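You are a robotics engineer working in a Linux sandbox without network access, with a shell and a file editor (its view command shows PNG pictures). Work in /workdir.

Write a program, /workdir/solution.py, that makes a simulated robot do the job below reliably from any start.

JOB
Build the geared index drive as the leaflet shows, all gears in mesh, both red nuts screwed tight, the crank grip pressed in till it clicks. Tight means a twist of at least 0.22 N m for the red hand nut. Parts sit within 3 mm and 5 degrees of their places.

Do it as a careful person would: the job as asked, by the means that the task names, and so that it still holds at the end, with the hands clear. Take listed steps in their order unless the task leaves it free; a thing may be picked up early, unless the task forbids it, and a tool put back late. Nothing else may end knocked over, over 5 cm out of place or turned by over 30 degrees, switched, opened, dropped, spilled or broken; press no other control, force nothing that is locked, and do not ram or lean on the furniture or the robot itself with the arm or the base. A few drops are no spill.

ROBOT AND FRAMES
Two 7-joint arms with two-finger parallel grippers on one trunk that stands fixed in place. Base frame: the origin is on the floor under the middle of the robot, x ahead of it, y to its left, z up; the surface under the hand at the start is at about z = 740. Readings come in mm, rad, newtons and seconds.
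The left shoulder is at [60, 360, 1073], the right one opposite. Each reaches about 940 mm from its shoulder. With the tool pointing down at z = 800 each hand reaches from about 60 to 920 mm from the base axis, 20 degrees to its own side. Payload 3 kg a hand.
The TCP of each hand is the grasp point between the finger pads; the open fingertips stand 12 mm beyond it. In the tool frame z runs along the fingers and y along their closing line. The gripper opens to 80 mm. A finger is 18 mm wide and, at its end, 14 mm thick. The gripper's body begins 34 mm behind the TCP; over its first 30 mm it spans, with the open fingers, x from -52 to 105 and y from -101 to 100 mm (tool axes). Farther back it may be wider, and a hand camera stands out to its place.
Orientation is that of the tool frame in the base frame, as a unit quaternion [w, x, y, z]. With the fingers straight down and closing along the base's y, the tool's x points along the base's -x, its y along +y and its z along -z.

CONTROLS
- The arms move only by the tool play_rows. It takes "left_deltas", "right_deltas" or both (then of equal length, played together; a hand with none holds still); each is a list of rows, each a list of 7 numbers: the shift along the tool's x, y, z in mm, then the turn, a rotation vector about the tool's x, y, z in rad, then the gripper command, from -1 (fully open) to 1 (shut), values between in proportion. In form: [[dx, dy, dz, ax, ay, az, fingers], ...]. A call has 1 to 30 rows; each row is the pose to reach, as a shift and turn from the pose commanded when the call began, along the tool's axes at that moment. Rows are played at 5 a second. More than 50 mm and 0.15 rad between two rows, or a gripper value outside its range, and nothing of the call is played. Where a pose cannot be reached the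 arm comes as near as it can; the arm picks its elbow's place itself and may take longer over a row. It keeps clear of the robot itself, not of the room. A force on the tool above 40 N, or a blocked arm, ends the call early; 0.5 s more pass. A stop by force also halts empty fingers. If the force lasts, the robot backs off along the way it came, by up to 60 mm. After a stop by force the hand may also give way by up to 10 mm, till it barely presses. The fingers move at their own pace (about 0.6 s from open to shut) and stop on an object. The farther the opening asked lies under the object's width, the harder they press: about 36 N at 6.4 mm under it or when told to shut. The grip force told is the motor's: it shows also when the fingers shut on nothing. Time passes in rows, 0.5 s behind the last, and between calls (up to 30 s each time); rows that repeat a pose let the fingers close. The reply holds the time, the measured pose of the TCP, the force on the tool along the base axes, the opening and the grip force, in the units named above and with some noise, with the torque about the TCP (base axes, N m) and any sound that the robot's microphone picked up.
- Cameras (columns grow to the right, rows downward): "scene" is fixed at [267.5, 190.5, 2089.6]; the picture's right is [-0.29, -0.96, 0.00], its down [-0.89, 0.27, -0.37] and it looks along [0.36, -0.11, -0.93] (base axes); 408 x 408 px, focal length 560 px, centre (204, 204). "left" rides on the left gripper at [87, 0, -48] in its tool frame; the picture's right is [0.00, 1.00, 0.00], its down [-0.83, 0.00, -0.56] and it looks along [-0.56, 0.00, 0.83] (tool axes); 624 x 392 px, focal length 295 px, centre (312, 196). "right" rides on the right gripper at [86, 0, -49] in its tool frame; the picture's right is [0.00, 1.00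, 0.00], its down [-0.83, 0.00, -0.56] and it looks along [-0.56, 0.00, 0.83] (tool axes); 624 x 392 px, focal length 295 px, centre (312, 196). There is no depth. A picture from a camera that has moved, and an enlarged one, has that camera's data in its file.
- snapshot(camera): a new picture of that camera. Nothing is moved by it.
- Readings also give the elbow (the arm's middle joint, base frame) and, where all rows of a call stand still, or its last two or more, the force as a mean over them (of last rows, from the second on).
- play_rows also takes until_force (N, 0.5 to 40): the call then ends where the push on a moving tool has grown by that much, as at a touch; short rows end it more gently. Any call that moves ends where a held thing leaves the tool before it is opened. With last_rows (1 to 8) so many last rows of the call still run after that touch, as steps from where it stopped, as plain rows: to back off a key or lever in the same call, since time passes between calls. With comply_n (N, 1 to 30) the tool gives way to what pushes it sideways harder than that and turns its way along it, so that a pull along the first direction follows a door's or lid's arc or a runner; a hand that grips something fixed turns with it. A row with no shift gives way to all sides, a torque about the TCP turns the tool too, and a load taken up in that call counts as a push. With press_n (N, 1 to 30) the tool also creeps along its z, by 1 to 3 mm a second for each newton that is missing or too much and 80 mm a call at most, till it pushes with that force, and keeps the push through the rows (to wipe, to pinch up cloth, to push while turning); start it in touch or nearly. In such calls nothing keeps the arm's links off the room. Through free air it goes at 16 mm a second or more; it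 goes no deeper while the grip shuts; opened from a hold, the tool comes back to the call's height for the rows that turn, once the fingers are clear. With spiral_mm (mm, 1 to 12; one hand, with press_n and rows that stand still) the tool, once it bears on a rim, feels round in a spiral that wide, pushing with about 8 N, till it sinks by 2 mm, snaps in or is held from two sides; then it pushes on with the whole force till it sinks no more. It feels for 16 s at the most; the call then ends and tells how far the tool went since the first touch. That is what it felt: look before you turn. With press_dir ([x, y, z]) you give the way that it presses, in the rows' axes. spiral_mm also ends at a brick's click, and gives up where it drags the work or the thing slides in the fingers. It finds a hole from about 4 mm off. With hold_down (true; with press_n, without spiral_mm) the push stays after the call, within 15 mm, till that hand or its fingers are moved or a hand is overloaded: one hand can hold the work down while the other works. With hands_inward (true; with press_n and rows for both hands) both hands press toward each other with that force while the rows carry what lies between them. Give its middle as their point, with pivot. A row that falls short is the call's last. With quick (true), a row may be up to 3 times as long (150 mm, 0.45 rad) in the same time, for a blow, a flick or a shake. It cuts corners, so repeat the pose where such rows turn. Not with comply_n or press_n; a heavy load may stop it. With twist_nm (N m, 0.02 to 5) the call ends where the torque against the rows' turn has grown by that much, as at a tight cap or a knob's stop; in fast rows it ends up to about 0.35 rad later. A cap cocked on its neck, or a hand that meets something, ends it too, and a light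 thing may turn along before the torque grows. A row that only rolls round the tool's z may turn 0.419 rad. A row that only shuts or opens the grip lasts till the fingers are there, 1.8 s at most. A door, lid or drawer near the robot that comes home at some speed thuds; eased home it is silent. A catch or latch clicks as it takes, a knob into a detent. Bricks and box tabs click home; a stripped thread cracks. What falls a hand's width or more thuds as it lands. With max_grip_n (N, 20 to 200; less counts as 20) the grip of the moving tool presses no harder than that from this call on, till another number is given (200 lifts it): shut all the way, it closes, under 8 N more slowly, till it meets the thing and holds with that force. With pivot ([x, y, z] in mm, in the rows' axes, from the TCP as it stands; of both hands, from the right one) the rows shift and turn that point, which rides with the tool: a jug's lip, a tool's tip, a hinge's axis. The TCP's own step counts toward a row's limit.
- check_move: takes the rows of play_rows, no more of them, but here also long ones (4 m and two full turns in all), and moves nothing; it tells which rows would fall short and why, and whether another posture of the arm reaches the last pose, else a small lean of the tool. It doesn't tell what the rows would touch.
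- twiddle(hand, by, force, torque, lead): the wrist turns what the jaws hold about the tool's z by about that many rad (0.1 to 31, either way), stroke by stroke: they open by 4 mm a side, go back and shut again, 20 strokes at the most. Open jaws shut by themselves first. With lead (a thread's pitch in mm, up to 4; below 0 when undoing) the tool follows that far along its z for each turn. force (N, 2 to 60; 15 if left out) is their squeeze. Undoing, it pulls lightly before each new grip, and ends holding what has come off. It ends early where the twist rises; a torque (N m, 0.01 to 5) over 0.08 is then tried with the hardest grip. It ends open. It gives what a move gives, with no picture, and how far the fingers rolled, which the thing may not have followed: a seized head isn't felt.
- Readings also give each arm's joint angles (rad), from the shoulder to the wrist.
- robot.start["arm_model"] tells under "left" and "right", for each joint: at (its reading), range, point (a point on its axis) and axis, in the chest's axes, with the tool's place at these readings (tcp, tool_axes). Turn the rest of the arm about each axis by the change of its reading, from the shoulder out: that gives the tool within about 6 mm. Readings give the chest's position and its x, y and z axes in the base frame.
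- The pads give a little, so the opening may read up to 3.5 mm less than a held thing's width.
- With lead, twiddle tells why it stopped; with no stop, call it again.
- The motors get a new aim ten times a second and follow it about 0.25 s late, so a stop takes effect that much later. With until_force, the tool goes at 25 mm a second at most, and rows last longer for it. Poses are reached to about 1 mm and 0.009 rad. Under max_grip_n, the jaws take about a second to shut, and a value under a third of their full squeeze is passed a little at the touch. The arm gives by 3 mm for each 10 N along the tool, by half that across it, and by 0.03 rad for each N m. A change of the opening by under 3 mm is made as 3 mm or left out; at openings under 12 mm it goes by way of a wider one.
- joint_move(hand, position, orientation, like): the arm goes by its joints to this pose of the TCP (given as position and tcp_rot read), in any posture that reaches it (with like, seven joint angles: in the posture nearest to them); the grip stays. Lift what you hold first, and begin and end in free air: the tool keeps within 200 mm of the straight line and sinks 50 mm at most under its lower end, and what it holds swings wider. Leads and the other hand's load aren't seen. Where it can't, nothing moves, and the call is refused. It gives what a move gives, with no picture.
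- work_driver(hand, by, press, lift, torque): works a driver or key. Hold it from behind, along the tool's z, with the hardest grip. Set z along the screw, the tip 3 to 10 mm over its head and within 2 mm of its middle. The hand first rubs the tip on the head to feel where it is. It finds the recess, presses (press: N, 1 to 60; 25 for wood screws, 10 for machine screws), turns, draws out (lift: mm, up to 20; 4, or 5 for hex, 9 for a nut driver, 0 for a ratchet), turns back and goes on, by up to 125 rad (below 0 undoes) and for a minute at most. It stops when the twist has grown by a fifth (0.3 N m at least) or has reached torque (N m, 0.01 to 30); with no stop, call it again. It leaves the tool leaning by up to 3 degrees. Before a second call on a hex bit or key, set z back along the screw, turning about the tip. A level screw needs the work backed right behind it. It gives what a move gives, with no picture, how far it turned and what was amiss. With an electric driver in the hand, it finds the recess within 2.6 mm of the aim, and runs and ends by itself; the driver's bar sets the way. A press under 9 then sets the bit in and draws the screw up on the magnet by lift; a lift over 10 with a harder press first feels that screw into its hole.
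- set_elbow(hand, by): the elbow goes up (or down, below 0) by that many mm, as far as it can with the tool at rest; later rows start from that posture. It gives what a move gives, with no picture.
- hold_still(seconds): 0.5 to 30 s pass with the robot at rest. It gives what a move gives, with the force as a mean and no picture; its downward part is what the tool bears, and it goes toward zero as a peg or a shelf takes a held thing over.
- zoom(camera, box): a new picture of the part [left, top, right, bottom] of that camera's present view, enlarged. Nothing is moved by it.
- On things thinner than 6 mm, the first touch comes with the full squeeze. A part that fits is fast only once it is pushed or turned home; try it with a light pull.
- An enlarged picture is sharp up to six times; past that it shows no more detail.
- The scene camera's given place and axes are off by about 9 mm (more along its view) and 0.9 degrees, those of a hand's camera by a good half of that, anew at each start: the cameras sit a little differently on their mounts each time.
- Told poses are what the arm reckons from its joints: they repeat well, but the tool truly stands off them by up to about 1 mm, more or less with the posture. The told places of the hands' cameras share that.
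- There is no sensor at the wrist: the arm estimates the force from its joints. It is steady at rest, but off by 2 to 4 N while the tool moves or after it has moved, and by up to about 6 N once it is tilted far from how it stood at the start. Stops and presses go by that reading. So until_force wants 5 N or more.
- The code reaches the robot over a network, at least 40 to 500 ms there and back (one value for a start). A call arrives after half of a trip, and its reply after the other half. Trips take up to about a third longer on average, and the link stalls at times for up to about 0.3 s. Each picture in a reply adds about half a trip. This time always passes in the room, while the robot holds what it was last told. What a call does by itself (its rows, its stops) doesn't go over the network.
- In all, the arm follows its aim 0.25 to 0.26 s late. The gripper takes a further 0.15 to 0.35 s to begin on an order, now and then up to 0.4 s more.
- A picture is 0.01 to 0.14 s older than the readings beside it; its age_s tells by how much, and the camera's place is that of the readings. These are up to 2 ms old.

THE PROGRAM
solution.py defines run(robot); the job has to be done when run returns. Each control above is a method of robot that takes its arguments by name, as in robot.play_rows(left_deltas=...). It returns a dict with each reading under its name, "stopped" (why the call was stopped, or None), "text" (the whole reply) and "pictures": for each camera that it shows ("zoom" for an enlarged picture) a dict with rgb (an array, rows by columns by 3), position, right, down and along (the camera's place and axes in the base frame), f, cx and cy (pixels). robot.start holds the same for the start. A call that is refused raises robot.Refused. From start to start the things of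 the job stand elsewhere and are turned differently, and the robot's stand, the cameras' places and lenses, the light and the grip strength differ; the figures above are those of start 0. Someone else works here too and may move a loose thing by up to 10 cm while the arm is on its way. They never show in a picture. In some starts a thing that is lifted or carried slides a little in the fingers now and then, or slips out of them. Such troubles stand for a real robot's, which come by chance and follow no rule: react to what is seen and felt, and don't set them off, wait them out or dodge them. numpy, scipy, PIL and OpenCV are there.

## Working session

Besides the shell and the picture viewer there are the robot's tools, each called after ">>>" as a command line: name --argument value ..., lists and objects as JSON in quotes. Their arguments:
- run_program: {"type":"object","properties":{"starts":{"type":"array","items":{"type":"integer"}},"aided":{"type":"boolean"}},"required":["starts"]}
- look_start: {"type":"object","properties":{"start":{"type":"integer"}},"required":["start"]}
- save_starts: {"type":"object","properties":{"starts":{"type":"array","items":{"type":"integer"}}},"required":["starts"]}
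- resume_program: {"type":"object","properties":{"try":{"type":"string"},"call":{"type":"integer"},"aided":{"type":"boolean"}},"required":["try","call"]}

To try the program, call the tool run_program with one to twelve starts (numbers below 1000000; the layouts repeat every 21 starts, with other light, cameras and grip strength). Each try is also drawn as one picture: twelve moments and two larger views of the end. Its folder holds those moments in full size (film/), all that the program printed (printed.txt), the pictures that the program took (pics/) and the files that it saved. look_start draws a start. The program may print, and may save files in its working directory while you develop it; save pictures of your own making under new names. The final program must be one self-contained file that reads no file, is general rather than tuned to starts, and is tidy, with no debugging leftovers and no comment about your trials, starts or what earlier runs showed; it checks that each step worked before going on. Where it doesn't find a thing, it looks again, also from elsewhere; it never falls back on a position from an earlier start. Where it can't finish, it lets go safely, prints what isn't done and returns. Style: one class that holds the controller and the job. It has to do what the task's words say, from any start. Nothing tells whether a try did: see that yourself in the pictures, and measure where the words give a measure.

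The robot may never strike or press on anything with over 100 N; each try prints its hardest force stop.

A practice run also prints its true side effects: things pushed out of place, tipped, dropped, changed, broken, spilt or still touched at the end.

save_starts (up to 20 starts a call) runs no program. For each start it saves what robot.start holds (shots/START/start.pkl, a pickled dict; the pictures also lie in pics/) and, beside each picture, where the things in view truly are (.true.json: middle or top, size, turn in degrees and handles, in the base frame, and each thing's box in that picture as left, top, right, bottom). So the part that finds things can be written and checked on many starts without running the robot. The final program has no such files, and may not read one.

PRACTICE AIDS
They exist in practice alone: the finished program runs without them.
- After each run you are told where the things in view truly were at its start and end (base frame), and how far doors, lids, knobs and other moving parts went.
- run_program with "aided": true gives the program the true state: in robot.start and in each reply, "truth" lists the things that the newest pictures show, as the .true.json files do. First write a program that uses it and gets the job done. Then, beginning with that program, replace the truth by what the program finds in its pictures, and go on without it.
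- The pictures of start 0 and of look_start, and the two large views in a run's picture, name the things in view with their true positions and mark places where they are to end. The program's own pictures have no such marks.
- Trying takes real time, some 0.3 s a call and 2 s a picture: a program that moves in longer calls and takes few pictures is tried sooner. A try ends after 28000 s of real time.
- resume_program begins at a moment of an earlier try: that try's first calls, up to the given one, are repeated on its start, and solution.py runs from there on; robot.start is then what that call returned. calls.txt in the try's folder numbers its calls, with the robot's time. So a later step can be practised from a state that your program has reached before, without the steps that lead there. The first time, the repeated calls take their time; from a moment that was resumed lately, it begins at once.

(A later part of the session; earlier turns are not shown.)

```bash
cd /workdir && sed -n 420,900p job.py
```

```text
    # ------------------------------------------------------------ looking

    def look(self, hand, points=None):
        """A view from the hand's camera: all of it, or enlarged to show these world points."""
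        if not self.at_rest:
            self.call("hold_still", seconds=0.6)
        if points is None:
            picture = self.robot.snapshot(camera=hand)["pictures"][hand]
        else:
            camera = self.camera_at(hand, self.tool(hand))
            pixels = project(camera, points).clip(0, camera.size)
            half = camera.size / 2 * np.clip(np.max((np.ptp(pixels, axis=0) + 24) / camera.size), 1 / 6, 1)
            middle = np.clip((pixels.min(0) + pixels.max(0)) / 2, half, camera.size - half)
            box = [int(round(v)) for v in (*(middle - half), *(middle + half))]
            picture = self.robot.zoom(camera=hand, box=box)["pictures"]["zoom"]
        view = make_view(picture, self.mount[hand])
        self.looks[hand] += 1
        change = inverse(self.tool(hand) @ self.lens[hand]) @ view.told
        self.lens[hand] = self.lens[hand] @ frame(change[:3, 3] / self.looks[hand], turn_of(change) / self.looks[hand])
        view.tool = view.told @ inverse(self.lens[hand])
        view.fingers = finger_solids(self.opening(hand))
        return view

    def camera_at(self, hand, tool):
        """The view that the hand would have from a pose, without its picture."""
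        camera = self.cameras[hand]
        return SimpleNamespace(pose=tool @ self.lens[hand] @ self.mount[hand], f=camera.f, centre=camera.centre,
                               size=camera.size, tool=tool, fingers=finger_solids(self.opening(hand)))

    def screened(self, views, but=None):
        """Tell the views what is known to stand in them, other than the thing looked for."""
        for view in views:
            view.blockers = [(view.fingers, view.tool)] + [(sort.solids, pose) for sort, pose in self.standing(but)]
            view.blockers += [(p.sort.solids, view.tool @ p.pose) for p in self.parts if p.hand and p is not but]
        return views

    def find_base(self):
        """First rough pose of the base, before the cameras are calibrated."""
        level = self.bench_level() + BASE_HEIGHT
        for x, y, z, yaw in ((560, 100, 300, 0), (480, 250, 360, 0), (480, -50, 360, 0), (620, 100, 360, -0.6)):
            self.take_turn("left")
            self.travel("left", tool_pose((x, y, level + z), yaw))
            views = self.screened([self.look("left")])
            fits = [self.fit_base_roughly(views, pose @ flat(0, 0, 0, turn))
                    for pose in candidates(views[0], BASE, level) for turn in (0, np.pi)]
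            pose, share = max(fits, key=lambda fit: fit[1], default=(None, 0))
            self.note("base", share, pose)  #DBG
            if share > 0.7:
                self.base = flat(*pose[:2, 3], level, yaw_of(pose))
                return
        raise RuntimeError("the base wasn't found")

    @staticmethod
    def fit_base_roughly(views, pose):
        """Fit the rim to the bench top's border first, which nothing else resembles, then all edges."""
        view = views[0]
        wood = cv2.GaussianBlur(200 * np.float32(~is_bench(bench_tones(view))), (0, 0), 1.5)
        border = SimpleNamespace(**{**vars(view), "image": np.dstack([wood] * 3)})
        rim = SimpleNamespace(solids=BASE.solids[:1], middle=np.zeros(3))
        pose, _ = fit_pose([border], rim, pose, (15, 15, 10, 0.015, 0.015, 0.05), (30, 20, 12, 8, 5))
        return fit_pose(views, BASE, pose, (3, 3, 3, 0.015, 0.015, 0.01), (5, 3, 2, 2))

    def calibrate(self, hand):
        """Find how the camera truly sits on the hand, from views of the base in differing poses."""
        self.take_turn(hand)
        aim = apply(self.base, (0, 0, 20)) - [0, 20 * (1 - SIDE[hand]), 0]
        views, seen = [], []
        for yaw, tilt in ((0, 0), (0, 22), (60, -10), (-75, 0), (-150, -28), (-150, 0), (-30, -20), (30, 10)):
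            tool = tool_pose((0, 0, 0), np.radians(SIDE[hand] * yaw), np.radians(tilt))
            camera = tool @ self.lens[hand]
            self.travel(hand, self.pulled_in(hand, frame(aim - 250 * camera[:3, 2] - camera[:3, 3]) @ tool))
            view = self.screened([self.look(hand)], BASE)[0]
            pose, share = self.fit_base_roughly([view], self.base)
            self.note("calibration view", share, pose)  #DBG
            if share > 0.7:
                views.append(view)
                seen.append(inverse(view.pose) @ pose)
            if len(views) == 6:
                break
        if len(views) < 4:
            raise RuntimeError(f"the {hand} camera couldn't be calibrated")
        self.base[2, 3] = self.feel_base(hand)
        corners = np.array(list(product((-100, 100), (-50, 50), (0, 50))))

        def misses(x):
            mount, base = frame(x[:3], x[3:6] / 100), self.base @ flat(*x[6:8], 0, x[8] / 100)
            return np.ravel([apply(view.told @ mount @ pose, corners) - apply(base, corners)
                             for view, pose in zip(views, seen)])

        fit = least_squares(misses, np.zeros(9), loss="soft_l1", f_scale=0.5)
        self.note("mount", fit.x, np.std(fit.fun), np.abs(fit.fun).max())  #DBG
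        if np.median(np.abs(fit.fun)) > 1:
            raise RuntimeError(f"the {hand} camera's views don't agree")
        self.mount[hand] = frame(fit.x[:3], fit.x[3:6] / 100)
        self.base = self.base @ flat(*fit.x[6:8], 0, fit.x[8] / 100)
        for view in views:
            view.pose = view.told @ self.mount[hand]
        return views

    def feel_base(self, hand):
        """The height of the base's top, by a light touch."""
        self.jaw[hand] = SLIDE_OPENING
        self.travel(hand, tool_pose(apply(self.base, (60, -62, FINGERTIP + 22)), yaw_of(self.base) + np.pi / 2))
        if not self.rise(hand, -40, 2, until_force=6):
            raise RuntimeError("the base wasn't felt")
        level = self.tool(hand)[2, 3] - FINGERTIP
        self.note("felt", level, self.state[f"{hand}_contact_force"])  #DBG
        self.rise(hand, 25, 8)
        return level

    def view_from(self, hand, tool):
        """A whole view from this pose, or from as near it as the arm's reach and the leaflet allow."""
        self.take_turn(hand)
        self.jaw[hand] = 80.0
        tool = self.pulled_in(hand, tool)
        for _ in range(15):
            if box_gap(self.leaflet, tool, hand_boxes(80)) < 20:
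                tool = frame((-10, 0, 0)) @ tool
        self.travel(hand, tool)
        return self.look(hand)

    def view_of(self, hand, at, distance, yaw, tilt=0.0):
        """A whole view with a world point in its middle."""
        tool = tool_pose((0, 0, 0), yaw, tilt)
        camera = tool @ self.lens[hand] @ self.mount[hand]
        return self.view_from(hand, frame(at - distance * camera[:3, 2] - camera[:3, 3]) @ tool)

    def view_side(self, hand):
        """Views of this hand's side of the bench."""
        return [self.view_from(hand, tool_pose(self.base[:3, 3] + (x, y, 215), 0)) for x, y in VIEW_SPOTS[hand]]

    def survey(self):
        """Calibrate both cameras and find the bench top, the leaflet and every part."""
        self.find_base()
        views = self.calibrate("right")[:1] + self.view_side("right")
        views += self.calibrate("left")[:1] + self.view_side("left")
        for part in self.parts + [self.board]:
            self.spot(part, views)
        self.map_bench(views)
        for part in self.parts:
            if part.pose is not None and self.behind_leaflet(part.pose[:3, 3]):
                part.pose = None

    def ground(self, at):
        """The height of what lies under a spot: the base, the peg board or the bench top."""
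        for sort, pose, top in ((BASE, self.base, 0), (BOARD, self.board.pose, BOARD_HEIGHT)):
            if pose is not None and np.all(np.abs(apply(inverse(pose), at)[:2]) < sort.face.outline.max(0)):
                return pose[2, 3] + top
        return self.bench_level()

    def behind_leaflet(self, at):
        at, wall = apply(inverse(self.base), at), apply(inverse(self.base), self.leaflet)
        wall = wall[np.abs(wall[:, 0] - at[0]) < 8]
        return len(wall) > 0 and at[1] > wall[:, 1].min()

    def sightings(self, sort, views, heights):
        """Things of this sort that stand upright on the ground in the views and aren't known yet, as (merit, pose)."""
        taken = [pose[:3, 3] for _, pose in self.standing(BASE, self.board)]
        found = []
        for view, height in product(self.screened(views), heights):
            for merit, pose in find(view, sort, self.bench_level() + height):
                at = pose[:3, 3]
                ground = self.bench_level() + height if self.board.pose is None else self.ground(at)
                if (merit > 0.5 and abs(at[2] - ground) < 4.5 and not self.behind_leaflet(at)
                        and all(norm(other - at) > 15 for other in taken)):
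                    in_socket = sort is GRIP and ground > self.bench_level()
                    found.append((merit, flat(*at[:2], ground + in_socket, yaw_of(pose))))
        return sorted(found, key=lambda f: -f[0])

    def spot(self, part, views):
        """Find a loose thing that stands upright; one that was seen before is taken to be there or near there."""
        sort, before, part.pose = part.sort, part.pose, None
        usual = BOARD_HEIGHT if sort.name in ON_BOARD else 0
        found = self.sightings(sort, views, {usual}) if before is None else []
        if before is not None:
            showing = [view for view in self.screened(views) if in_sight(view, apply(before, sort.cloud)).mean() > 0.9]
            if showing and fit_pose(showing, sort, before, (2, 2, 0.5, 0, 0, 0.02), (3, 2, 1.5))[1] < 0.6:
                found = [(merit, pose) for merit, pose in self.sightings(sort, views, {usual, 0})
                         if merit > 0.62 and norm((pose - before)[:3, 3]) < 130]
        self.note("spot", sort.name, [(round(m, 2), p[:3, 3].round()) for m, p in found[:6]])  #DBG
        part.pose = found[0][1] if found else before

    def refresh(self, views):
        """Follow the loose things that may have been shifted since they were seen."""
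        for part in [self.board] + self.loose():
            if part.pose is not None and not leans(part.pose):
                self.spot(part, views)
        return views

    def map_bench(self, views):
        """The outline of the bench top, and the leaflet as a leaning wall behind the base."""
        tops, feet = [], []
        for view in self.screened(views):
            points, pixels, inside = plan_view(view, self.bench_level(), 5.0)
            inside[inside] = in_sight(view, points[inside])
            colours = sample(bench_tones(view), pixels)
            blue = cv2.erode(np.uint8(is_bench(colours) & (colours[..., 1] - colours[..., 0] > -0.15) & inside), None)
            tops.append(points[blue > 0, :2])
            paper = cv2.erode(np.uint8((likeness(colours, (0.17, -0.2, 0.4)) > 0.3) & inside), np.ones((2, 2)))
            feet.append(points[paper > 0])
        self.bench = cv2.convexHull(np.float32(np.vstack(tops)))
        feet = apply(inverse(self.base), np.vstack(feet))
        feet = feet[(feet[:, 1] > 140) & (np.abs(feet[:, 0]) < 400)]
        walls = []
        for x in range(-400, 400, 10):
            column = np.sort(feet[np.abs(feet[:, 0] - x) <= 5, 1])
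            if len(column) > 8:
                walls += [(x, column[2] - 5 + 0.42 * z, z - BASE_HEIGHT) for z in range(0, 280, 12)]
        self.leaflet = apply(self.base, np.reshape(walls, (-1, 3)))
        self.note("leaflet", self.leaflet[::24 * 5, :2].round().tolist(), "bench", cv2.boundingRect(self.bench))  #DBG

    def hints(self, sort, views):
        """Spots where the views show something unknown that may be of this sort, the likeliest first."""
        rim = ring_samples(np.float64(self.bench[:, 0]), 20)[0]
        top = np.c_[rim, np.full(len(rim), self.bench_level())]
        upright = self.sightings(sort, views, (0, BOARD_HEIGHT, BASE_HEIGHT))
        spots = [apply(pose, sort.middle) for _, pose in upright[:1]]
        for view in views:
            view.signs = signs_of(view, sort, top, self.leaflet)
        return spots + [spot for spot in likely_spots(views, sort, top, 4) if all(norm(spot - s) > 12 for s in spots)]

    def identify(self, hand, part, views, spot):
        """The likeliest pose of a lost part near a spot, checked in an enlarged picture, and how sure it is."""
        sort = part.sort
        showing = [view for view in views if np.all(np.abs(project(view, spot) - view.centre) < view.size / 2)]
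        if len(showing) < 2:
            return None, 0
        pose, share = find_tumbled(showing, sort, spot, self.bench_level())
        self.note("tumbled", sort.name, share, pose, "spot", spot, views=showing, sort=sort)  #DBG
        middle = apply(pose, sort.middle)
        if any(norm(apply(other, kind.middle) - middle) < 10 for kind, other in self.standing(BASE, self.board)):
            return None, 0
        if share > 0.42 and sort.name not in BROAD and in_sight(views[-1], apply(pose, sort.cloud)).mean() > 0.6:
            showing = self.screened([self.look(hand, apply(pose, sort.cloud))]) + showing
        fits = []
        for pose in (pose, flipped(sort, pose))[:1 + (sort is NUT)]:
            for _ in range(2 * (sort.name not in BROAD)):
                pose, share = fit_any_turn(showing, sort, pose, (2, 2, 2, 0.15, 0.15, 0.15), (3, 2, 1.5, 1))
            self.note("checked", sort.name, share, pose, views=showing, sort=sort)  #DBG
            hovers = 3.5 < abs(apply(pose, sort.cloud)[:, 2].min() - self.ground(middle)) < 7.5
            fits.append((pose, share - 0.12 * hovers * (sort is NUT)))
        pose, share = max(fits, key=lambda fit: fit[1])
        doubts = sum(norm(middle - other) < 6 for other in part.doubts) + np.any(norm(self.leaflet - middle) < 14)
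        return pose, share - 0.15 * doubts

    def look_round(self, part, at):
        """Look at a spot from three sides for a lost part, however it lies; returns whether it was found."""
        sort, hand = part.sort, "left" if at[1] > self.base[1, 3] - 110 else "right"
        views = self.refresh([self.view_of(hand, at, 260, yaw) for yaw in (-1.1, 1.1, 0)])
        best, best_share = None, 0.6
        for spot in self.hints(sort, views):
            pose, share = self.identify(hand, part, views, spot)
            if share > best_share:
                best, best_share = pose, share
            if best_share > 0.76:
                break
        if best is not None and best[2, 2] > 0 and np.ptp(sort.cloud[:, :2] @ best[2, :2]) < 3.2:
            x, y, z = apply(best, sort.middle) - sort.middle
            ground = self.ground((x, y, z))
            best = flat(x, y, ground if abs(z - ground) < 2.5 else z, yaw_of(best))
        part.pose = best
        return best is not None

    def search(self, part):
        """Look for a lost part round where it last was, then all over the bench."""
        found = part.last_seen is not None and self.look_round(part, part.last_seen)
        if not found:
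            views = self.refresh(self.view_side("left") + self.view_side("right"))
            found = any(self.look_round(part, spot) for spot in self.hints(part.sort, views))
        part.last_seen = None
        if not found:
            raise RuntimeError(f"the {part.sort.name} wasn't found")

    def relocate(self, hand, part):
        """Measure a loose part from close by; returns whether it was there."""
        views = self.screened([self.look(hand, apply(part.pose, part.sort.cloud))], part)
        tip = 0.6 / part.sort.extent * leans(part.pose)
        pose, share = fit_any_turn(views, part.sort, part.pose, (3, 3, 0.7, tip, tip, 0.05), (5, 3, 1.5, 0.8, 0.6))
        self.note("relocate", part.sort.name, share, pose, views=views, sort=part.sort)  #DBG
        if share > 0.5:
            part.pose = pose
        else:
            self.lose(part)
        return share > 0.5

    def confirm(self, hand, part):
        """Measure a loose part from close by, and see that what was planned for it still holds."""
        seen, sort = part.pose, part.sort
        if not self.relocate(hand, part):
            raise RuntimeError(f"the {sort.name} isn't where it was seen")
        change = inverse(seen) @ part.pose
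        turn = wrap(yaw_of(change), 2 * np.pi / (sort.folds or 1))
        if norm(apply(change, sort.middle) - sort.middle) > 6 or max(abs(turn), lean_of(change)) > 0.15:
            raise RuntimeError(f"the {sort.name} has moved")
        part.pose = part.pose @ flat(0, 0, 0, turn - yaw_of(change))

    def measure_hold(self, hand):
        """Measure how the part sits between the fingers; returns whether it showed."""
        part, sort = self.held(hand), self.held(hand).sort
        around = np.vstack([apply(self.tool(hand) @ frame((0, 0, z)) @ part.pose, sort.cloud) for z in (0, 4)])
        view = self.screened([self.look(hand, around)], part)[0]
        pose, share = fit_held(view, sort, view.tool @ part.pose)
        if share < 0.7:
            view = self.screened([self.look(hand, np.vstack([around + (9, 9, 0), around - 9]))], part)[0]
            was = view.tool @ part.pose
            fits = [fit_held(view, sort, guess, 0.05) for guess in [was] + slipped_poses(view, sort, part.pose)]
            pose, share = max([(pose, share + 0.03)] + fits,
                              key=lambda fit: fit[1] - min(0.1, unlikeness(sort, fit[0], was) / 40))
        turn = yaw_of(inverse(view.tool @ part.pose) @ pose)
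        pose = pose @ flat(0, 0, 0, wrap(turn, sort.pitch) * (sort.folds > 0) - turn)
        if sort is INDEX_GEAR:
            pose = max((pose @ flat(0, 0, 0, teeth * sort.pitch) for teeth in (0, 1, -1)),
                       key=lambda option: hub_evidence([view], sort, option))
        self.note("hold", part.sort.name, share, pose, "moved", (inverse(view.tool) @ pose)[:3, 3] - part.pose[:3, 3], np.degrees(turn_of(inverse(view.tool) @ pose @ inverse(part.pose))), "width", self.opening(hand), views=[view], sort=part.sort)  #DBG
        if share > 0.45:
            part.pose = inverse(view.tool) @ pose
        return share > 0.45

    def measure_base(self, hand, marks):
        """Measure the base anew with this hand, most finely at the marks (groups of world points)."""
        views = self.screened([self.look(hand)] + [self.look(hand, points) for points in marks], BASE)
        pose, share = fit_pose(views, BASE, self.base, (2, 2, 1, 0.001, 0.001, 0.005), (4, 2.5, 1.5, 1))
        if share < 0.5:
            raise RuntimeError("the base doesn't show clearly")
        pins = SimpleNamespace(solids=BASE.solids[2:], middle=BASE.middle)
        pose, pin_share = fit_pose(views, pins, pose, (0.7, 0.7, 0.4, 0.001, 0.001, 0.003), (1.5, 1, 0.6))
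        self.note("base", share, pin_share, pose, views=views[::-1], sort=BASE)  #DBG
        middle = apply(inverse(self.base), np.vstack(marks).mean(0))
        self.base = flat(*apply(pose, middle), yaw_of(pose)) @ frame(-middle)
        return views

    def measure_fitted(self, part, views, sink=0.3):
        """Measure a part on the base; returns the share of its edges that showed."""
        sort, axle, fits = part.sort, self.base @ flat(*part.pin[:2], 0), []
        droop, tip = (DROOP, 0.015) if sort is ARM else (np.eye(4), 0)
        period = 2 * np.pi / sort.folds if sort.folds and sort is not BRIDGE else 0
        for turn in sorted(wrap(np.arange(0, period, 0.1), period) if period else [0], key=abs):
            guess = axle @ flat(0, 0, 0, turn) @ inverse(axle) @ self.pose_of(part) @ droop
            pose, share = fit_any_turn(self.screened(views, part), sort, guess, (1.2, 1.2, sink, tip, tip, 0.05),
                                       (4, 3, 2, 1, 0.6))
            fits.append((share - 0.1 * (abs(turn) > 0.01), pose))
            if share > 0.7:
                break
        share, pose = max(fits, key=lambda fit: fit[0])
        self.note("fitted", part.sort.name, share, pose, "local", inverse(self.base) @ pose, len(fits), views=views[::-1], sort=part.sort)  #DBG
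        if share > 0.45:
            pose = inverse(self.base) @ pose @ inverse(droop)
            part.pose = flat(*pose[:3, 3], yaw_of(pose))
        return share

    # ------------------------------------------------------------ planning

    def seats(self, part):
        """The world poses that count as this part's place; its turn suits the gear or square that it meets."""
        sort, mate = part.sort, part.mate
        seat = flat(*part.pin[:2], part.level)
        if sort is CRANK_GEAR:
            seat = seat @ flat(0, 0, 0, np.pi / 12 - 2 * wrap(yaw_of(mate.pose), MIDDLE_GEAR.pitch))
        elif sort is INDEX_GEAR:
            seat = seat @ flat(0, 0, 0, np.pi / 30 - 0.4 * wrap(yaw_of(mate.pose), PINION.pitch))
        elif sort is PINION:
            seat = flat(*mate.pose[:2, 3], part.level, yaw_of(mate.pose))
        elif sort is ARM:
            seat = flat(*mate.pose[:2, 3], part.level, CRANK_TURN + wrap(yaw_of(mate.pose) - CRANK_TURN, np.pi / 2))
            seat = seat @ flat(13, 0, 0)
        elif sort is GRIP:
            seat = flat(*apply(mate.pose @ DROOP, (17, 0, 10))[:2], part.level, yaw_of(mate.pose))
        return [self.base @ seat @ flat(0, 0, 0, a) for a in np.arange(0, 6.28, 2 * np.pi / (sort.folds or 24))]

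    @staticmethod
    def entry(part):
        """How far over its place a part is when it first meets what it goes onto."""
        return {"pinion": 32, "crank arm": 12, "crank grip": 10}.get(part.sort.name, part.pin[2] - part.level)

    def strain(self, hand, tool, gap):
        """How awkward a pose is: little room, a stretched arm, a low or wound-up wrist, trouble there before."""
        troubles = sum(hand == which and norm((tool - other)[:2, 3]) < 35 and np.abs(tool - other)[:3, :3].max() < 0.15
                       for which, other in self.mishaps)
        return (max(0, 8 - gap) ** 2 / 4 + max(0, 30 - self.spare_reach(hand, tool)) ** 2 / 60
                + max(0, 105 - self.wrist_room(hand, tool)) / 3 + abs(self.roll(hand, tool)[0]) + 15 * troubles)

    def pickups(self, part, pose, cloud=None, most_tilt=180):
        """Every workable grasp of the part at this pose, the easiest first."""
        cloud, own = self.obstacles(part) if cloud is None else cloud, apply(pose, part.sort.cloud)
        cloud = cloud[norm(cloud[:, :2] - pose[:2, 3]) < 260 + part.sort.radius]
        approach = [frame((0, 0, z)) for z in ((2.5, -12, -28) if leans(pose) else (0,))]
        options = []
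        for hand, (hold, width, tilt, weakness) in product(SIDE, holds_at(part.sort, pose, most_tilt)):
            tool = pose @ hold
            if not self.reaches(hand, tool) or lowest(tool, hand_boxes(width + 14)) < self.bench_level() + 1.5:
                continue
            for play in (14, 7):
                opening = min(width + play, 80)
                gap = min(self.hand_gap(tool @ step, opening, cloud) for step in approach)
                if gap > 3.5:
                    break
            if gap > 1.5 and box_gap(own, tool, hand_boxes(opening)) > 1.5:
                cost = self.strain(hand, tool, gap) + abs(tilt) / 3 + (14 - play) / 4 + weakness
                options.append(SimpleNamespace(hand=hand, hold=hold, width=width, opening=opening, tilt=tilt,
                                               cost=cost))
        return sorted(options, key=lambda option: option.cost)

    def best_seat(self, part, hand, hold, width, cloud):
        """The easiest way to fit a part held like this: (cost, seat, how far short of it the hand must stop)."""
        options = []
        for seat in self.seats(part):
            tool = seat @ hold
            if not self.reaches(hand, tool, 12):
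                continue
            for short in range(0, 33, 4) if part.sort.name in SLEEVES else (0,):
                gap = self.hand_gap(raised(tool, short), width + 8, cloud)
                if gap > 2.5:
                    options.append((self.strain(hand, tool, gap) + short / 3, seat, short))
                    break
        return min(options, key=lambda option: option[0], default=None)

    def direct_plan(self, part, pose, cloud=None):
        """The best grasp at this pose from which the part can go straight to its place, if there is one."""
        if part.mate and not part.mate.fitted:
            return None
        options = self.pickups(part, pose, cloud, {"bridge": 0, "crank grip": 55}.get(part.sort.name, 12))
        cloud, best, known = self.obstacles(part), None, {}
        cloud = cloud[norm(cloud[:, :2] - self.base[:2, 3]) < 330]
        for option in options:
            if best and option.cost > best[0]:
                break
            turn = round(wrap(heading(option.hold) + 0.01, 2 * np.pi / (part.sort.folds or 24)), 2)
            key = option.hand, option.tilt, option.width, turn
            if key not in known:
                known[key] = self.best_seat(part, option.hand, option.hold, option.width, cloud)
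            if known[key] and (best is None or option.cost + known[key][0] < best[0]):
                best = option.cost + known[key][0], option
        return best

    def ferry_plan(self, part, pose, cloud=None):
        """The best grasp at this pose for setting the part down elsewhere and more upright, if there is one."""
        best = None
        for option in self.pickups(part, pose, cloud):
            if best and option.cost > best[0]:
                break
            rest = set_down(part.sort, option.hold, option.opening)
            if rest and (best is None or option.cost + rest.cost < best[0]):
                best = option.cost + rest.cost, option
        return best

    def rest_for(self, hand):
        """A free pose on the bench where the hand can put its part, and from where the part is best taken again."""
        part, opening, cloud = self.held(hand), self.opening(hand) + 10, self.obstacles()
        hold, low = inverse(part.pose), cloud[cloud[:, 2] < self.bench_level() + 60]
        rest, options = set_down(part.sort, hold, opening), []
        spots = sorted(product(range(-230, 80, 25), range(-540, 560, 40)),
                       key=lambda spot: np.hypot(spot[0] + 160, spot[1] + 50))
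        for at in self.base[:2, 3] + spots if rest else ():
            if min(norm(low[:, :2] - at).min(), self.inland(at)) < np.clip(part.sort.radius + 10, 35, 60):
                continue
            places = []
            for yaw in np.radians(np.arange(0, 360, 15)):
                place = flat(*at, self.bench_level(), yaw + yaw_of(self.base))
                tool = place @ rest.pose @ hold
                room = min(box_gap(low, place @ pose, bounds(part.sort)) for pose in (rest.pose, rest.settled))
                if self.reaches(hand, tool, 20) and room > (3 if part.sort.name in BROAD else 18):
                    gap = self.hand_gap(tool, opening, cloud)
                    if gap > 2:
                        places.append((self.strain(hand, tool, gap) + max(0, 18 - room), place))
            for cost, place in sorted(places, key=lambda p: p[0])[:6:2]:
                pose = place @ rest.settled
                plan = self.direct_plan(part, pose) or leans(pose) and self.ferry_plan(part, pose)
                options.append((cost + (plan[0] if plan else 1000), place @ rest.pose))
            if sum(cost < 1000 for cost, _ in options) >= 3 or len(options) > 45:
                break
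        if not options:
            raise RuntimeError(f"no free place to put the {part.sort.name}")
        return min(options, key=lambda option: option[0])[1]

    # ------------------------------------------------------------ handling

    def pick(self, part, option):
        """Look at the part from just over it, take it, and lift it clear."""
        hand = option.hand
        self.take_turn(hand)
        self.jaw[hand] = float(option.opening)
```

```bash
cd /workdir && sed -n 900,1374p job.py
```

```text
        self.jaw[hand] = float(option.opening)
        over = 28 + max(0, FINGERTIP - 10 - apply(inverse(option.hold), part.sort.cloud)[:, 2].min())
        up = -(part.pose @ option.hold)[:3, 2] if leans(part.pose) else UP
        self.travel(hand, raised(part.pose @ option.hold, over, up))
        self.confirm(hand, part)
        goal = part.pose @ option.hold
        self.move(hand, raised(goal, over - 8, up), 15)
        self.close_in(hand, goal, (10, 3), up, until_force=9)
        short = (self.tool(hand)[:3, 3] - goal[:3, 3]) @ up
        if short < 5.5:
            if self.move(hand, raised(self.tool(hand), -short, up), 1.5, until_force=6):
                self.rise(hand, 3)
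            self.set_jaws(hand, 0)
        self.note("gripped", short, self.opening(hand), self.state[f"{hand}_finger_force"], self.state[f"{hand}_contact_force"])  #DBG
        if not -5 < self.opening(hand) - option.width < 4:
            self.lose(part)
            self.mishaps.append((hand, goal))
            self.set_jaws(hand, option.opening)
            self.move(hand, raised(self.tool(hand), over, up), 15)
            raise RuntimeError(f"the grasp of the {part.sort.name} failed")
        part.pose, part.hand, part.width = inverse(self.tool(hand)) @ part.pose, hand, self.opening(hand)
        self.rise(hand, 22, 6)

    def let_go(self, hand, fitted=False, lift=35):
        part = self.held(hand)
        pose = self.pose_of(part)
        part.pose, part.hand, part.fitted = inverse(self.base) @ pose if fitted else pose, None, fitted
        self.set_jaws(hand, self.opening(hand) + 10)
        self.rise(hand, lift, 10)

    def put_down(self, hand):
        """Set the held part on a free piece of the bench, to be taken again in a better way."""
        part, rest = self.held(hand), self.rest_for(hand)
        self.note("rest", rest)  #DBG
        self.travel(hand, raised(rest @ inverse(part.pose), 22))
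        measured = self.measure_hold(hand)
        goal = rest @ inverse(part.pose)
        if self.hand_gap(goal, self.opening(hand), self.obstacles()) < -1 or not self.reaches(hand, goal):
            raise RuntimeError(f"the {part.sort.name} has shifted in the fingers")
        self.move(hand, raised(goal, 10), 10, **({} if measured else {"until_force": 7}))
        self.move(hand, raised(goal, -1), 2, until_force=7)
        if measured and self.height_over(hand, goal) > 5:
            self.rise(hand, 30)
            self.felt = np.vstack([self.felt, apply(rest, part.sort.cloud)])
            raise RuntimeError("something lies where the part was to be put")
        self.let_go(hand)
        if leans(rest) or not measured:
            self.lose(part)
        else:
            part.pose = flat(*part.pose[:2, 3], self.bench_level(), yaw_of(part.pose))

    def ferry(self, part):
        """Move a loose part to a free place, and stand it up if it has fallen over."""
        either_way = part.sort.name in TWO_FACED and lean_of(part.pose) > 1
        poses = [part.pose, flipped(part.sort, part.pose)][:1 + either_way]
        plans = [(*plan, pose) for pose in poses if (plan := self.ferry_plan(part, pose))]
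        if not plans:
            for other in self.loose(part):
                if (norm(other.pose[:3, 3] - part.pose[:3, 3]) < 150 and self.ferry_plan(other, other.pose)
                        and self.ferry_plan(part, part.pose, self.obstacles(part, other))):
                    return self.ferry(other)
            return self.nudge(part)
        _, option, part.pose = min(plans, key=lambda plan: plan[0])
        self.note("ferry", part.sort.name, _, option.cost, option.hand, option.tilt, part.pose @ option.hold)  #DBG
        self.pick(part, option)
        self.put_down(part.hand)

    def nudge(self, part):
        """Draw a part that can't be taken away from what hems it in, or topple it, with the fingertips on its top."""
        pose, own, cloud = part.pose, apply(part.pose, part.sort.cloud), self.obstacles(part)
        middle = apply(pose, part.sort.middle)
        cloud = cloud[(norm(cloud[:, :2] - middle[:2]) < 300) & (cloud[:, 2] > own[:, 2].min() + 3)]
        tools = []
        for hand, spot, yaw, tilt in product(SIDE, (own[own[:, 2] > own[:, 2].max() - 2].mean(0), middle),
                                             np.radians(range(0, 360, 30)), (0, 0.35, 0.7)):
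            top = own[norm(own[:, :2] - spot[:2]) < 12, 2].max()
            tool = tool_pose((*spot[:2], top), yaw, -tilt) @ frame((9 * (tilt > 0), 0, -FINGERTIP))
            if self.reaches(hand, tool) and box_gap(own, raised(tool, 3), hand_boxes(0)) > 1:
                tools.append((self.strain(hand, tool, self.hand_gap(tool, 0, cloud)) + 8 * tilt, hand, tool))
        options = []
        for (cost, hand, tool), angle in product(sorted(tools, key=lambda t: t[0])[:12], np.radians(range(0, 360, 20))):
            way = np.array([np.cos(angle), np.sin(angle), 0])
            steps = [frame(by * way) for by in (0, 12, 25, 40)]
            if (self.inland(middle + 40 * way) > 45 and self.reaches(hand, steps[-1] @ tool)
                    and min(self.hand_gap(step @ tool, 0, cloud) for step in steps) > 1):
                room = sum(min(box_gap(cloud, step @ pose, bounds(part.sort)), 12) for step in steps[1:])
                topples = -10 * (way @ pose[:3, 2]) * (abs(pose[2, 2]) < 0.3)
                options.append((cost - room - topples + 4 * way[0], hand, tool, way))
        part.doubts.append(middle)
        self.lose(part)
        if not options:
            raise RuntimeError(f"the {part.sort.name} can't be taken where it lies")
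        _, hand, tool, way = min(options, key=lambda option: option[0])
        self.note("nudge", part.sort.name, hand, tool, way, _)  #DBG
        self.mishaps.append((hand, tool))
        self.take_turn(hand)
        self.jaw[hand] = 0.0
        self.travel(hand, raised(tool, 30))
        self.drag(hand, tool, [frame(by * way) for by in range(4, 41, 4)], 5)

    def drag(self, hand, tool, moves, force):
        """Set the fingertips on a part, at about this pose, and bear on it through moves made in the world's frame."""
        self.move(hand, raised(tool, 7), 15)
        self.rise(hand, -12, 2, until_force=6)
        start = self.tool(hand)
        self.bear(hand, [np.eye(4)] * 3 + [inverse(start) @ move @ start for move in moves], force)
        self.note("dragged", self.tool(hand), self.state[f"{hand}_contact_force"])  #DBG
        moved = self.tool(hand) @ inverse(start)
        self.rise(hand, 90)
        return moved

    def make_room(self):
        """Move those parts away from the base that the drive would hem in by the time they are needed."""
        for count, part in enumerate(self.parts):
            if part.pose is not None and part.sort is not BRIDGE:
                built = [apply(self.base @ flat(*p.pin[:2], p.level), p.sort.cloud) for p in self.parts[:count]]
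                cloud = np.vstack(built + [self.obstacles(*self.parts[:count + 1])])
                if not self.pickups(part, part.pose, cloud) and self.ferry_plan(part, part.pose):
                    self.ferry(part)

    def slide_plan(self, part, cloud):
        """The shortest way to slide the bridge to where it can be taken by its middle: hand, hold and poses."""
        start, way, body = part.pose, part.sort.grasps[0], bounds(part.sort)
        low = cloud[cloud[:, 2] < self.bench_level() + 16]
        presses = []
        for hand, tilt, spot, angle in product(SIDE, range(24, 49, 4), (0, 30, -30, 60, -60, 85, -85, 103, -103),
                                               (90, -90, 75, -75, 105, -105)):
            hold = tool_pose((spot, 0, part.sort.height), *np.radians([angle, -tilt])) @ frame((9, 0, -FINGERTIP))
            if self.reaches(hand, start @ hold, 12) and self.hand_gap(start @ hold, SLIDE_OPENING, cloud) > 4:
                cost = self.strain(hand, start @ hold, 9) + tilt / 4 + abs(spot) / 25 + abs(abs(angle) - 90) / 8
                presses.append((cost, hand, hold))
        presses = [press[1:] for press in sorted(presses, key=lambda press: press[0])[:40]]
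        holds = [hold_pose(way, angle) for angle in way.angles]
        shifts = product(range(-130, 1, 10), range(-380, 381, 20), np.radians((0, 5, -5, 10, -10, 20, -20, 35, -35)))
        for x, y, turn in sorted(shifts, key=lambda s: np.hypot(s[0], s[1]) + 200 * abs(s[2])):
            goal = flat(*start[:3, 3] + (x, y, 0), yaw_of(start) + turn)
            if not any(self.reaches("left", goal @ hold, 16) for hold in holds) or box_gap(low, goal, body) < 4:
                continue
            if self.hand_gap(goal @ holds[0], way.width + 14, low) < 4 or not self.direct_plan(part, goal, cloud):
                continue
            for pace in (1, 2, 4):
                poses = [flat(*start[:3, 3] + (x * t ** pace, y * t, 0), yaw_of(start) + turn * t ** pace)
                         for t in np.linspace(0, 1, int(np.clip(np.hypot(x, y) / 8, 7, 27)))[1:]]
                if min(box_gap(low, pose, body) for pose in poses[2:]) < 2.5:
                    continue
                for hand, hold in presses:
                    if all(self.reaches(hand, pose @ hold, 12) and self.hand_gap(pose @ hold, SLIDE_OPENING, cloud) > 4
                           for pose in poses[::-3]):
                        return hand, hold, poses
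        return None

    def slide(self, part):
        """The bridge lies too far off to be grasped: clear the way and draw it nearer with the fingertips."""
        loose = [p for p in self.loose(part) if p.sort is not GRIP and self.ferry_plan(p, p.pose)]
        plan = self.slide_plan(part, self.obstacles(part, *loose))
        if plan is None:
            return self.ferry(part)
        hand, hold, poses = plan
        self.note("slide", hand, part.pose @ hold, "to", poses[-1])  #DBG
        for other in loose:
            cloud = apply(other.pose, other.sort.cloud)
            if (min(min(box_gap(cloud, pose, bounds(part.sort)), self.hand_gap(pose @ hold, SLIDE_OPENING, cloud))
                    for pose in poses) < 6 or not self.direct_plan(part, poses[-1], cloud)):
                return self.ferry(other)
        self.take_turn(hand)
        self.jaw[hand] = SLIDE_OPENING
        self.travel(hand, raised(part.pose @ hold, 40))
        self.confirm(hand, part)
        pose = self.drag(hand, part.pose @ hold, [pose @ inverse(part.pose) for pose in poses], 10) @ part.pose
        part.pose = flat(*pose[:2, 3], self.bench_level(), yaw_of(pose))
        self.relocate(hand, part)

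    def in_place(self, part):
        """Whether a part that got away has come to rest just where it belongs."""
        off = part.pose[:3, 3] - self.seats(part)[0][:3, 3]
        return (part.sort is not GRIP and lean_of(part.pose) < 0.1 and norm(off[:2]) < 3
                and -3 < off[2] < (10 if part.sort is NUT else 2.8))

    def fittable(self, part, most_tilt=0.45):
        """Whether a held part can go to its place as it is held."""
        hold = inverse(part.pose)
        return (hold[2, 2] < -np.cos(most_tilt)
                and self.best_seat(part, part.hand, hold, self.opening(part.hand), self.obstacles()))

    def fetch(self, part):
        """Get the part into a hand that can fit it, by way of the bench if need be."""
        for _ in range(16):
            if part.fitted or part.hand and self.fittable(part):
                return
            held = [p for p in self.parts if p.hand]
            lost = [p for p in self.parts if p.pose is None and (p is part or p.last_seen is not None)]
            on_base = [p for p in self.loose(part)
                       if self.ground(p.pose[:3, 3]) == self.base[2, 3] and self.ferry_plan(p, p.pose)]
            if part.hand and part.sort is GRIP and self.fittable(part, MOST_TILT):
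                self.stand_in_arm(part.hand, part)
            elif held:
                self.put_down(held[0].hand)
            elif lost:
                self.search(lost[0])
            elif on_base:
                self.ferry(on_base[0])
            elif self.in_place(part):
                part.pose, part.fitted = inverse(self.base) @ part.pose, True
            elif plan := self.direct_plan(part, part.pose):
                self.note("direct", part.sort.name, plan[0], plan[1].hand, plan[1].tilt, part.pose @ plan[1].hold)  #DBG
                self.pick(part, plan[1])
            elif part.sort is BRIDGE and not leans(part.pose) and part.pose[2, 3] < self.bench_level() + 4:
                self.slide(part)
            else:
                self.ferry(part)
        raise RuntimeError(f"the {part.sort.name} couldn't be brought within reach")

    def marks(self, part):
        """Groups of world points on what the part goes onto."""
        if part.sort.name in SQUARE_FITS:
            mate = part.mate
            ring = mate.sort.solids[-1].holes[1] if part.sort is GRIP else mate.sort.solids[-1].outline
            ring = 1.3 * (ring - ring.mean(0)) + ring.mean(0)
            return [apply(self.pose_of(mate), np.c_[ring, np.full(4, mate.sort.height + 0.5)])]
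        return [apply(self.base, [(x + dx, y + dy, top - dz) for dx, dy in circle(6)[::8] for dz in (0, 10)])
                for x, y, top in ((LEFT_STUD, RIGHT_STUD) if part.sort is BRIDGE else (part.pin,))]

    def sight(self, hand, part, over):
        """From near the pose over, where the held part doesn't hide it, measure the place that it goes to."""
        marks, cloud, options = self.marks(part), self.obstacles(), []
        for back, side, up in product((0, 25, 50, 75), (0, 40, -40, 75, -75), (20, 45, 75)):
            tool = flat(*apply(flat(0, 0, 0, heading(over)), (back, side, up))) @ over
            if self.reaches(hand, tool, 15) and self.gap(hand, tool, cloud) > 10:
                camera = self.screened([self.camera_at(hand, tool)], BASE)[0]
                seen = in_sight(camera, np.vstack(marks), 15).mean()
                options.append((norm(np.array([back, side, up])) / 400 - seen * len(marks), tool))
        if not options:
            raise RuntimeError("no place to look from")
        self.travel(hand, min(options, key=lambda option: option[0])[1])
        views = [self.look(hand, marks[0])] if part.sort.name in SQUARE_FITS else self.measure_base(hand, marks)
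        if part.mate and self.measure_fitted(part.mate, views) < 0.45 and part.sort.name in SQUARE_FITS:
            part.mate.done = False
            raise RuntimeError(f"the {part.mate.sort.name} isn't seen in its place")

    def aim(self, hand, part):
        """Where the tool must be with the held part in its place, and how far short of that it must stop."""
        best = self.best_seat(part, hand, inverse(part.pose), self.opening(hand), self.obstacles())
        if best is None:
            raise RuntimeError(f"the {part.sort.name} can't be fitted as it is held")
        return best[1] @ inverse(part.pose), best[2]

    def height_over(self, hand, goal):
        return self.tool(hand)[2, 3] - goal[2, 3]

    def insert(self, hand, part):
        """Line the held part up over its place and lower it as far as it goes; returns the tool's pose at the seat."""
        entry = self.entry(part)
        clear = max(entry, 76 - part.level if part.sort.radius > 40 else 0)
        self.sight(hand, part, raised(self.aim(hand, part)[0], clear))
        self.travel(hand, raised(self.aim(hand, part)[0], clear + 17))
        if not self.measure_hold(hand):
            raise RuntimeError(f"the {part.sort.name} doesn't show clearly in the fingers")
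        goal, short = self.aim(hand, part)
        self.move(hand, raised(goal, clear + 12), 15)
        self.close_in(hand, goal, (entry + 7, entry + 4.5, entry + 2.5))
        self.note("lined up", self.tool(hand)[:3, 3] - goal[:3, 3], np.degrees(turn_of(self.tool(hand) @ inverse(goal))), "short", short)  #DBG
        enough = {"nut": 9, "crank grip": 3}.get(part.sort.name, short + 4)
        for attempt in range(5):
            if attempt or not self.rise(hand, -6, 1, until_force=7):
                self.rise(hand, (short or -1) - self.height_over(hand, goal), 2.5, until_force=9)
            self.note("lowered", self.tool(hand)[:3, 3] - goal[:3, 3], self.state[f"{hand}_contact_force"], self.state[f"{hand}_moment"])  #DBG
            if self.height_over(hand, goal) > enough and attempt < 4:
                self.ease_in(hand, part, goal, attempt)
            if self.height_over(hand, goal) < enough:
                return goal
        self.rise(hand, entry + 25 - self.height_over(hand, goal), 5)
        raise RuntimeError(f"the {part.sort.name} didn't go down")

    def stand_in_arm(self, hand, part):
        """A grip that is held aslant stands nowhere but in the arm's hole: leave it there, to be taken from above."""
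        self.insert(hand, part)
        self.bear(hand, [np.eye(4)] * 4, 6)
        self.let_go(hand, lift=50)
        self.lose(part)

    def ease_in(self, hand, part, goal, attempt):
        """Set the grip a little aside, turn a gear that stands on its mate's teeth, else feel round or wiggle."""
        height, axis = self.height_over(hand, goal), part.pose @ frame((-13 if part.sort is ARM else 0, 0, 0))
        if part.sort is GRIP:
            self.rise(hand, 13 - height, 2)
            self.move(hand, frame(apply(flat(0, 0, 13, attempt * np.pi / 2), (1.8, 0, 0))) @ goal, 2)
        elif part.sort.name in ("crank gear", "index gear") and height < 15:
            turn = flat(0, 0, 0, part.sort.pitch * (0.12, -0.12, 0.3, -0.3)[attempt])
            self.rise(hand, 15 - height, 2)
            self.move(hand, raised(goal @ axis @ turn @ inverse(axis), 15), 2)
        elif attempt % 2 == 0 and (part.sort.name in SQUARE_FITS or height > self.entry(part) - 5):
            self.bear(hand, [np.eye(4)] * 3, 8, spiral_mm=3)
        else:
            swing = min(0.09, (0.6 if part.sort is BRIDGE else 4) / part.sort.radius)
            turns = swing * np.sin(np.linspace(0, 4 * np.pi, 21)[1:]) * np.linspace(0.4, 1.1, 20)
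            self.bear(hand, [axis @ flat(0, 0, 0, a) @ inverse(axis) for a in turns], 6)
        self.note("eased", attempt, self.tool(hand)[:3, 3] - goal[:3, 3], self.tool(hand), self.state[f"{hand}_contact_force"])  #DBG

    def inspect(self, hand, part):
        """See that a part just let go of has come to rest in its place."""
        part.pose = flat(*part.pose[:2, 3], part.level, yaw_of(part.pose))
        for attempt in range(3):
            if attempt:
                self.view_of(hand, apply(self.pose_of(part), part.sort.middle), 200, (0, 0.3, -1.0)[attempt])
            share = self.measure_fitted(part, [self.look(hand, apply(self.pose_of(part), part.sort.cloud))], 2)
            seated = share > 0.45 and abs(part.pose[2, 3] - part.level) < 2.8
            part.pose[2, 3] = part.level
            if seated:
                return
        self.lose(part)
        raise RuntimeError(f"the {part.sort.name} isn't seated")

    def screw(self, part):
        """Take the nut squarely where it sits on its stud, and run it down till it takes the torque on the bridge."""
        way, seat = NUT.grasps[0], self.base @ flat(*part.pin[:2], part.level, yaw_of(part.pose))
        options = [(hand, seat @ hold_pose(way, angle)) for hand, angle in product(SIDE, way.angles)]
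        hand, goal = min(options, key=lambda o: (not self.reaches(*o), self.strain(*o, 9) + 5 * (o[0] != self.active)))
        height = part.pose[2, 3] - part.level
        self.take_turn(hand)
        self.jaw[hand] = way.width + 13.0
        self.travel(hand, raised(goal, height + 35))
        self.close_in(hand, goal, (height + 18, height + 8, height), until_force=9)
        for _ in range(8):
            reply = self.call("twiddle", hand=hand, by=31, force=15, torque=NUT_TORQUE, lead=THREAD_PITCH)
            self.note("twiddled", self.tool(hand), self.height_over(hand, goal), self.opening(hand), reply[f"{hand}_contact_force"], reply[f"{hand}_moment"], repr(reply.get("fingers rolled")), height)  #DBG
            height -= reply["fingers rolled"] / (2 * np.pi) * THREAD_PITCH
            why = reply["stopped"] or ""
            resists, lag = "torque asked" in why, self.height_over(hand, goal) - max(0, height)
            tight, gone = resists and height < 3, "nothing" in why or height < -8
            if tight or gone:
                break
            if resists:
                self.call("twiddle", hand=hand, by=-2, force=15, torque=2 * NUT_TORQUE, lead=-THREAD_PITCH)
                height += THREAD_PITCH / np.pi
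            elif abs(lag) > 2.5:
                self.rise(hand, -lag, 2, until_force=7)
        part.pose = flat(*part.pin[:2], part.level + max(0, height), heading(self.tool(hand)) - yaw_of(self.base))
        self.set_jaws(hand, 48)
        self.rise(hand, 35, 10)
        if not tight:
            self.lose(part)
            raise RuntimeError("the nut didn't get tight")

    def press(self, hand, part, goal):
        """Rock the grip in under a growing push till it clicks, since the arm tips and jams a straight push."""
        hinge = inverse(self.tool(hand)) @ self.pose_of(part.mate)
        goal = frame((*(self.tool(hand) - goal)[:2, 3], 0)) @ goal
        for force, rock in ((13, 4), (16, 5), (20, 6), (25, 6), (30, 7), (30, 7)):
            turns = np.radians(rock) * np.array([0, 0, 0.35, 0.7, 1, 1, 0.7, 0.35, 0, 0, -0.25, 0, 0])
            reply = self.bear(hand, [hinge @ frame(turn=(0, a, 0)) @ inverse(hinge) for a in turns], force)
            self.note("pressed", force, self.tool(hand), self.height_over(hand, goal), reply[f"{hand}_contact_force"])  #DBG
            if reply.get("heard") and ("snap" in reply["heard"] or "click" in reply["heard"]):
                self.rise(hand, 0.3 * force, 2)
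                self.move(hand, raised(goal, -1), 2)
                self.let_go(hand, True)
                return
            if self.height_over(hand, goal) < -9:
                break
        self.rise(hand, 45, 3)
        raise RuntimeError("the crank grip didn't click")

    def seat_arm(self, hand, arm):
        """Press the crank arm level with the fingertips, and turn it to where the leaflet shows it."""
        pose, turn = self.pose_of(arm), wrap(CRANK_TURN - yaw_of(arm.pose))
        spot = min((pose @ tool_pose((-20, 0, ARM.height + FINGERTIP), yaw) for yaw in (0, np.pi)),
                   key=lambda tool: abs(self.roll(hand, tool)[0]))
        self.jaw[hand] = 0.0
        self.travel(hand, raised(spot, 55))
        self.move(hand, raised(spot, 9), 10)
        self.move(hand, raised(spot, -3), 2, until_force=8)
        self.note("tip", self.height_over(hand, spot), self.state[f"{hand}_contact_force"], np.degrees(turn))  #DBG
        if self.height_over(hand, spot) > 2:
            self.bear(hand, [np.eye(4)] * 6, 12)
        if abs(turn) > 0.035:
            axle = inverse(self.tool(hand)) @ pose @ flat(-13, 0, 0)
            turns = np.linspace(0, turn, 4 + int(abs(turn) / 0.06))
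            self.bear(hand, [axle @ flat(0, 0, 0, a) @ inverse(axle) for a in turns], 8)
            arm.pose = arm.pose @ flat(-13, 0, 0, turn) @ flat(13, 0, 0)
            self.note("turned", self.tool(hand), self.state[f"{hand}_contact_force"])  #DBG
        self.move(hand, frame(2 * self.pose_of(arm)[:3, 0]) @ self.tool(hand), 1)
        self.rise(hand, 6, 0.7)
        self.rise(hand, 50)

    def true_crank(self, hand, grip):
        """Pressing the grip in leaves the arm wedged aslant: seat it again till the grip is seen to stand upright."""
        arm = grip.mate
        for most_lean, most_turn in ((3.5, 3), (3.5, 3), (3.9, 4), (4.2, 180), (4.6, 180)):
            self.seat_arm(hand, arm)
            self.view_of(hand, apply(self.seats(grip)[0], GRIP.middle), 200, yaw_of(self.pose_of(arm)) - np.pi / 2,
                         np.radians(-25))
            grip.pose = inverse(self.base) @ self.seats(grip)[0]
            self.measure_fitted(arm, [self.look(hand, apply(self.pose_of(arm), ARM.cloud))])
            grip.pose = inverse(self.base) @ self.seats(grip)[0]
            views = self.screened([self.look(hand, apply(self.pose_of(grip), GRIP.cloud))], grip)
            spread = 1.5, 1.5, 1, 0.06, 0.06, 0
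            pose, share = fit_pose(views, GRIP, self.pose_of(grip), spread, (4, 3, 2, 1, 0.6, 0.5))
            self.note("lean", share, pose, "local", inverse(self.base) @ pose, views=views, sort=GRIP)  #DBG
            lean, turn = np.degrees([lean_of(pose), abs(wrap(yaw_of(arm.pose) - CRANK_TURN))])
            if share > 0.6 and lean < most_lean and turn < most_turn:
                return
        raise RuntimeError("the crank doesn't stand upright")

    def fit(self, part):
        """One step of the leaflet, checked; first the step that it builds on, if that has come into doubt."""
        if part.mate and not part.mate.done:
            self.empty_hands()
            self.fit(part.mate)
        self.fetch(part)
        if hand := part.hand:
            goal = self.insert(hand, part)
            if part.sort is GRIP:
                self.press(hand, part, goal)
            else:
                self.let_go(hand, True, max(35, self.entry(part) - self.height_over(hand, goal)))
        if part.sort is NUT:
            self.screw(part)
        if part.sort is GRIP:
            self.true_crank("left", part)
        else:
            self.inspect(self.active, part)
        part.done = True

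    def persist(self, step, *arguments, tries=10):
        """Do a step, and again after each trouble; returns whether it worked."""
        for attempt in range(tries):
            try:
                self.recover(attempt)
                step(*arguments)
                return True
            except Exception as trouble:
                self.note("" if isinstance(trouble, RuntimeError) else traceback.format_exc())  #DBG
                print(f"Trouble: {trouble}")
        return False

    def recover(self, attempt):
        """After trouble: lift low hands clear, and now and then take a fresh grasp and a fresh look round."""
        for hand in SIDE if attempt else ():
            low = self.bench_level() + 150 - self.tool(hand)[2, 3]
            if low > 0 and self.spare_reach(hand, raised(self.tool(hand), low)) > 5:
                self.rise(hand, low, 8)
            if attempt % 2 == 0 and self.held(hand) and self.held(hand).sort is not GRIP:
                self.put_down(hand)
        if attempt % 3 == 2 and self.bench is not None:
            self.refresh([view for hand in SIDE if not self.held(hand) for view in self.view_side(hand)])

    def empty_hands(self):
        for hand in SIDE:
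            if self.held(hand):
                self.put_down(hand)

    def stand_back(self):
        """Put down whatever is still held and take both hands clear."""
        self.empty_hands()
        for hand in SIDE:
            self.park(hand)

    def build(self):
        """Fit the parts in the leaflet's order, up to the first that won't go."""
        for part in self.parts:
            if not part.done and not self.persist(self.fit, part):
                return
            self.checkpoint(part)  #DBG

    def run(self):
        if self.persist(self.survey, tries=3):
            self.checkpoint(None)  #DBG
            self.persist(self.make_room, tries=1)
            self.build()
        self.persist(self.stand_back, tries=3)
        missing = [part.sort.name for part in self.parts if not part.done]
        print("Not done: " + ", ".join(missing) if missing else "The drive is built.")


def run(robot):
    Builder(robot).run()
```

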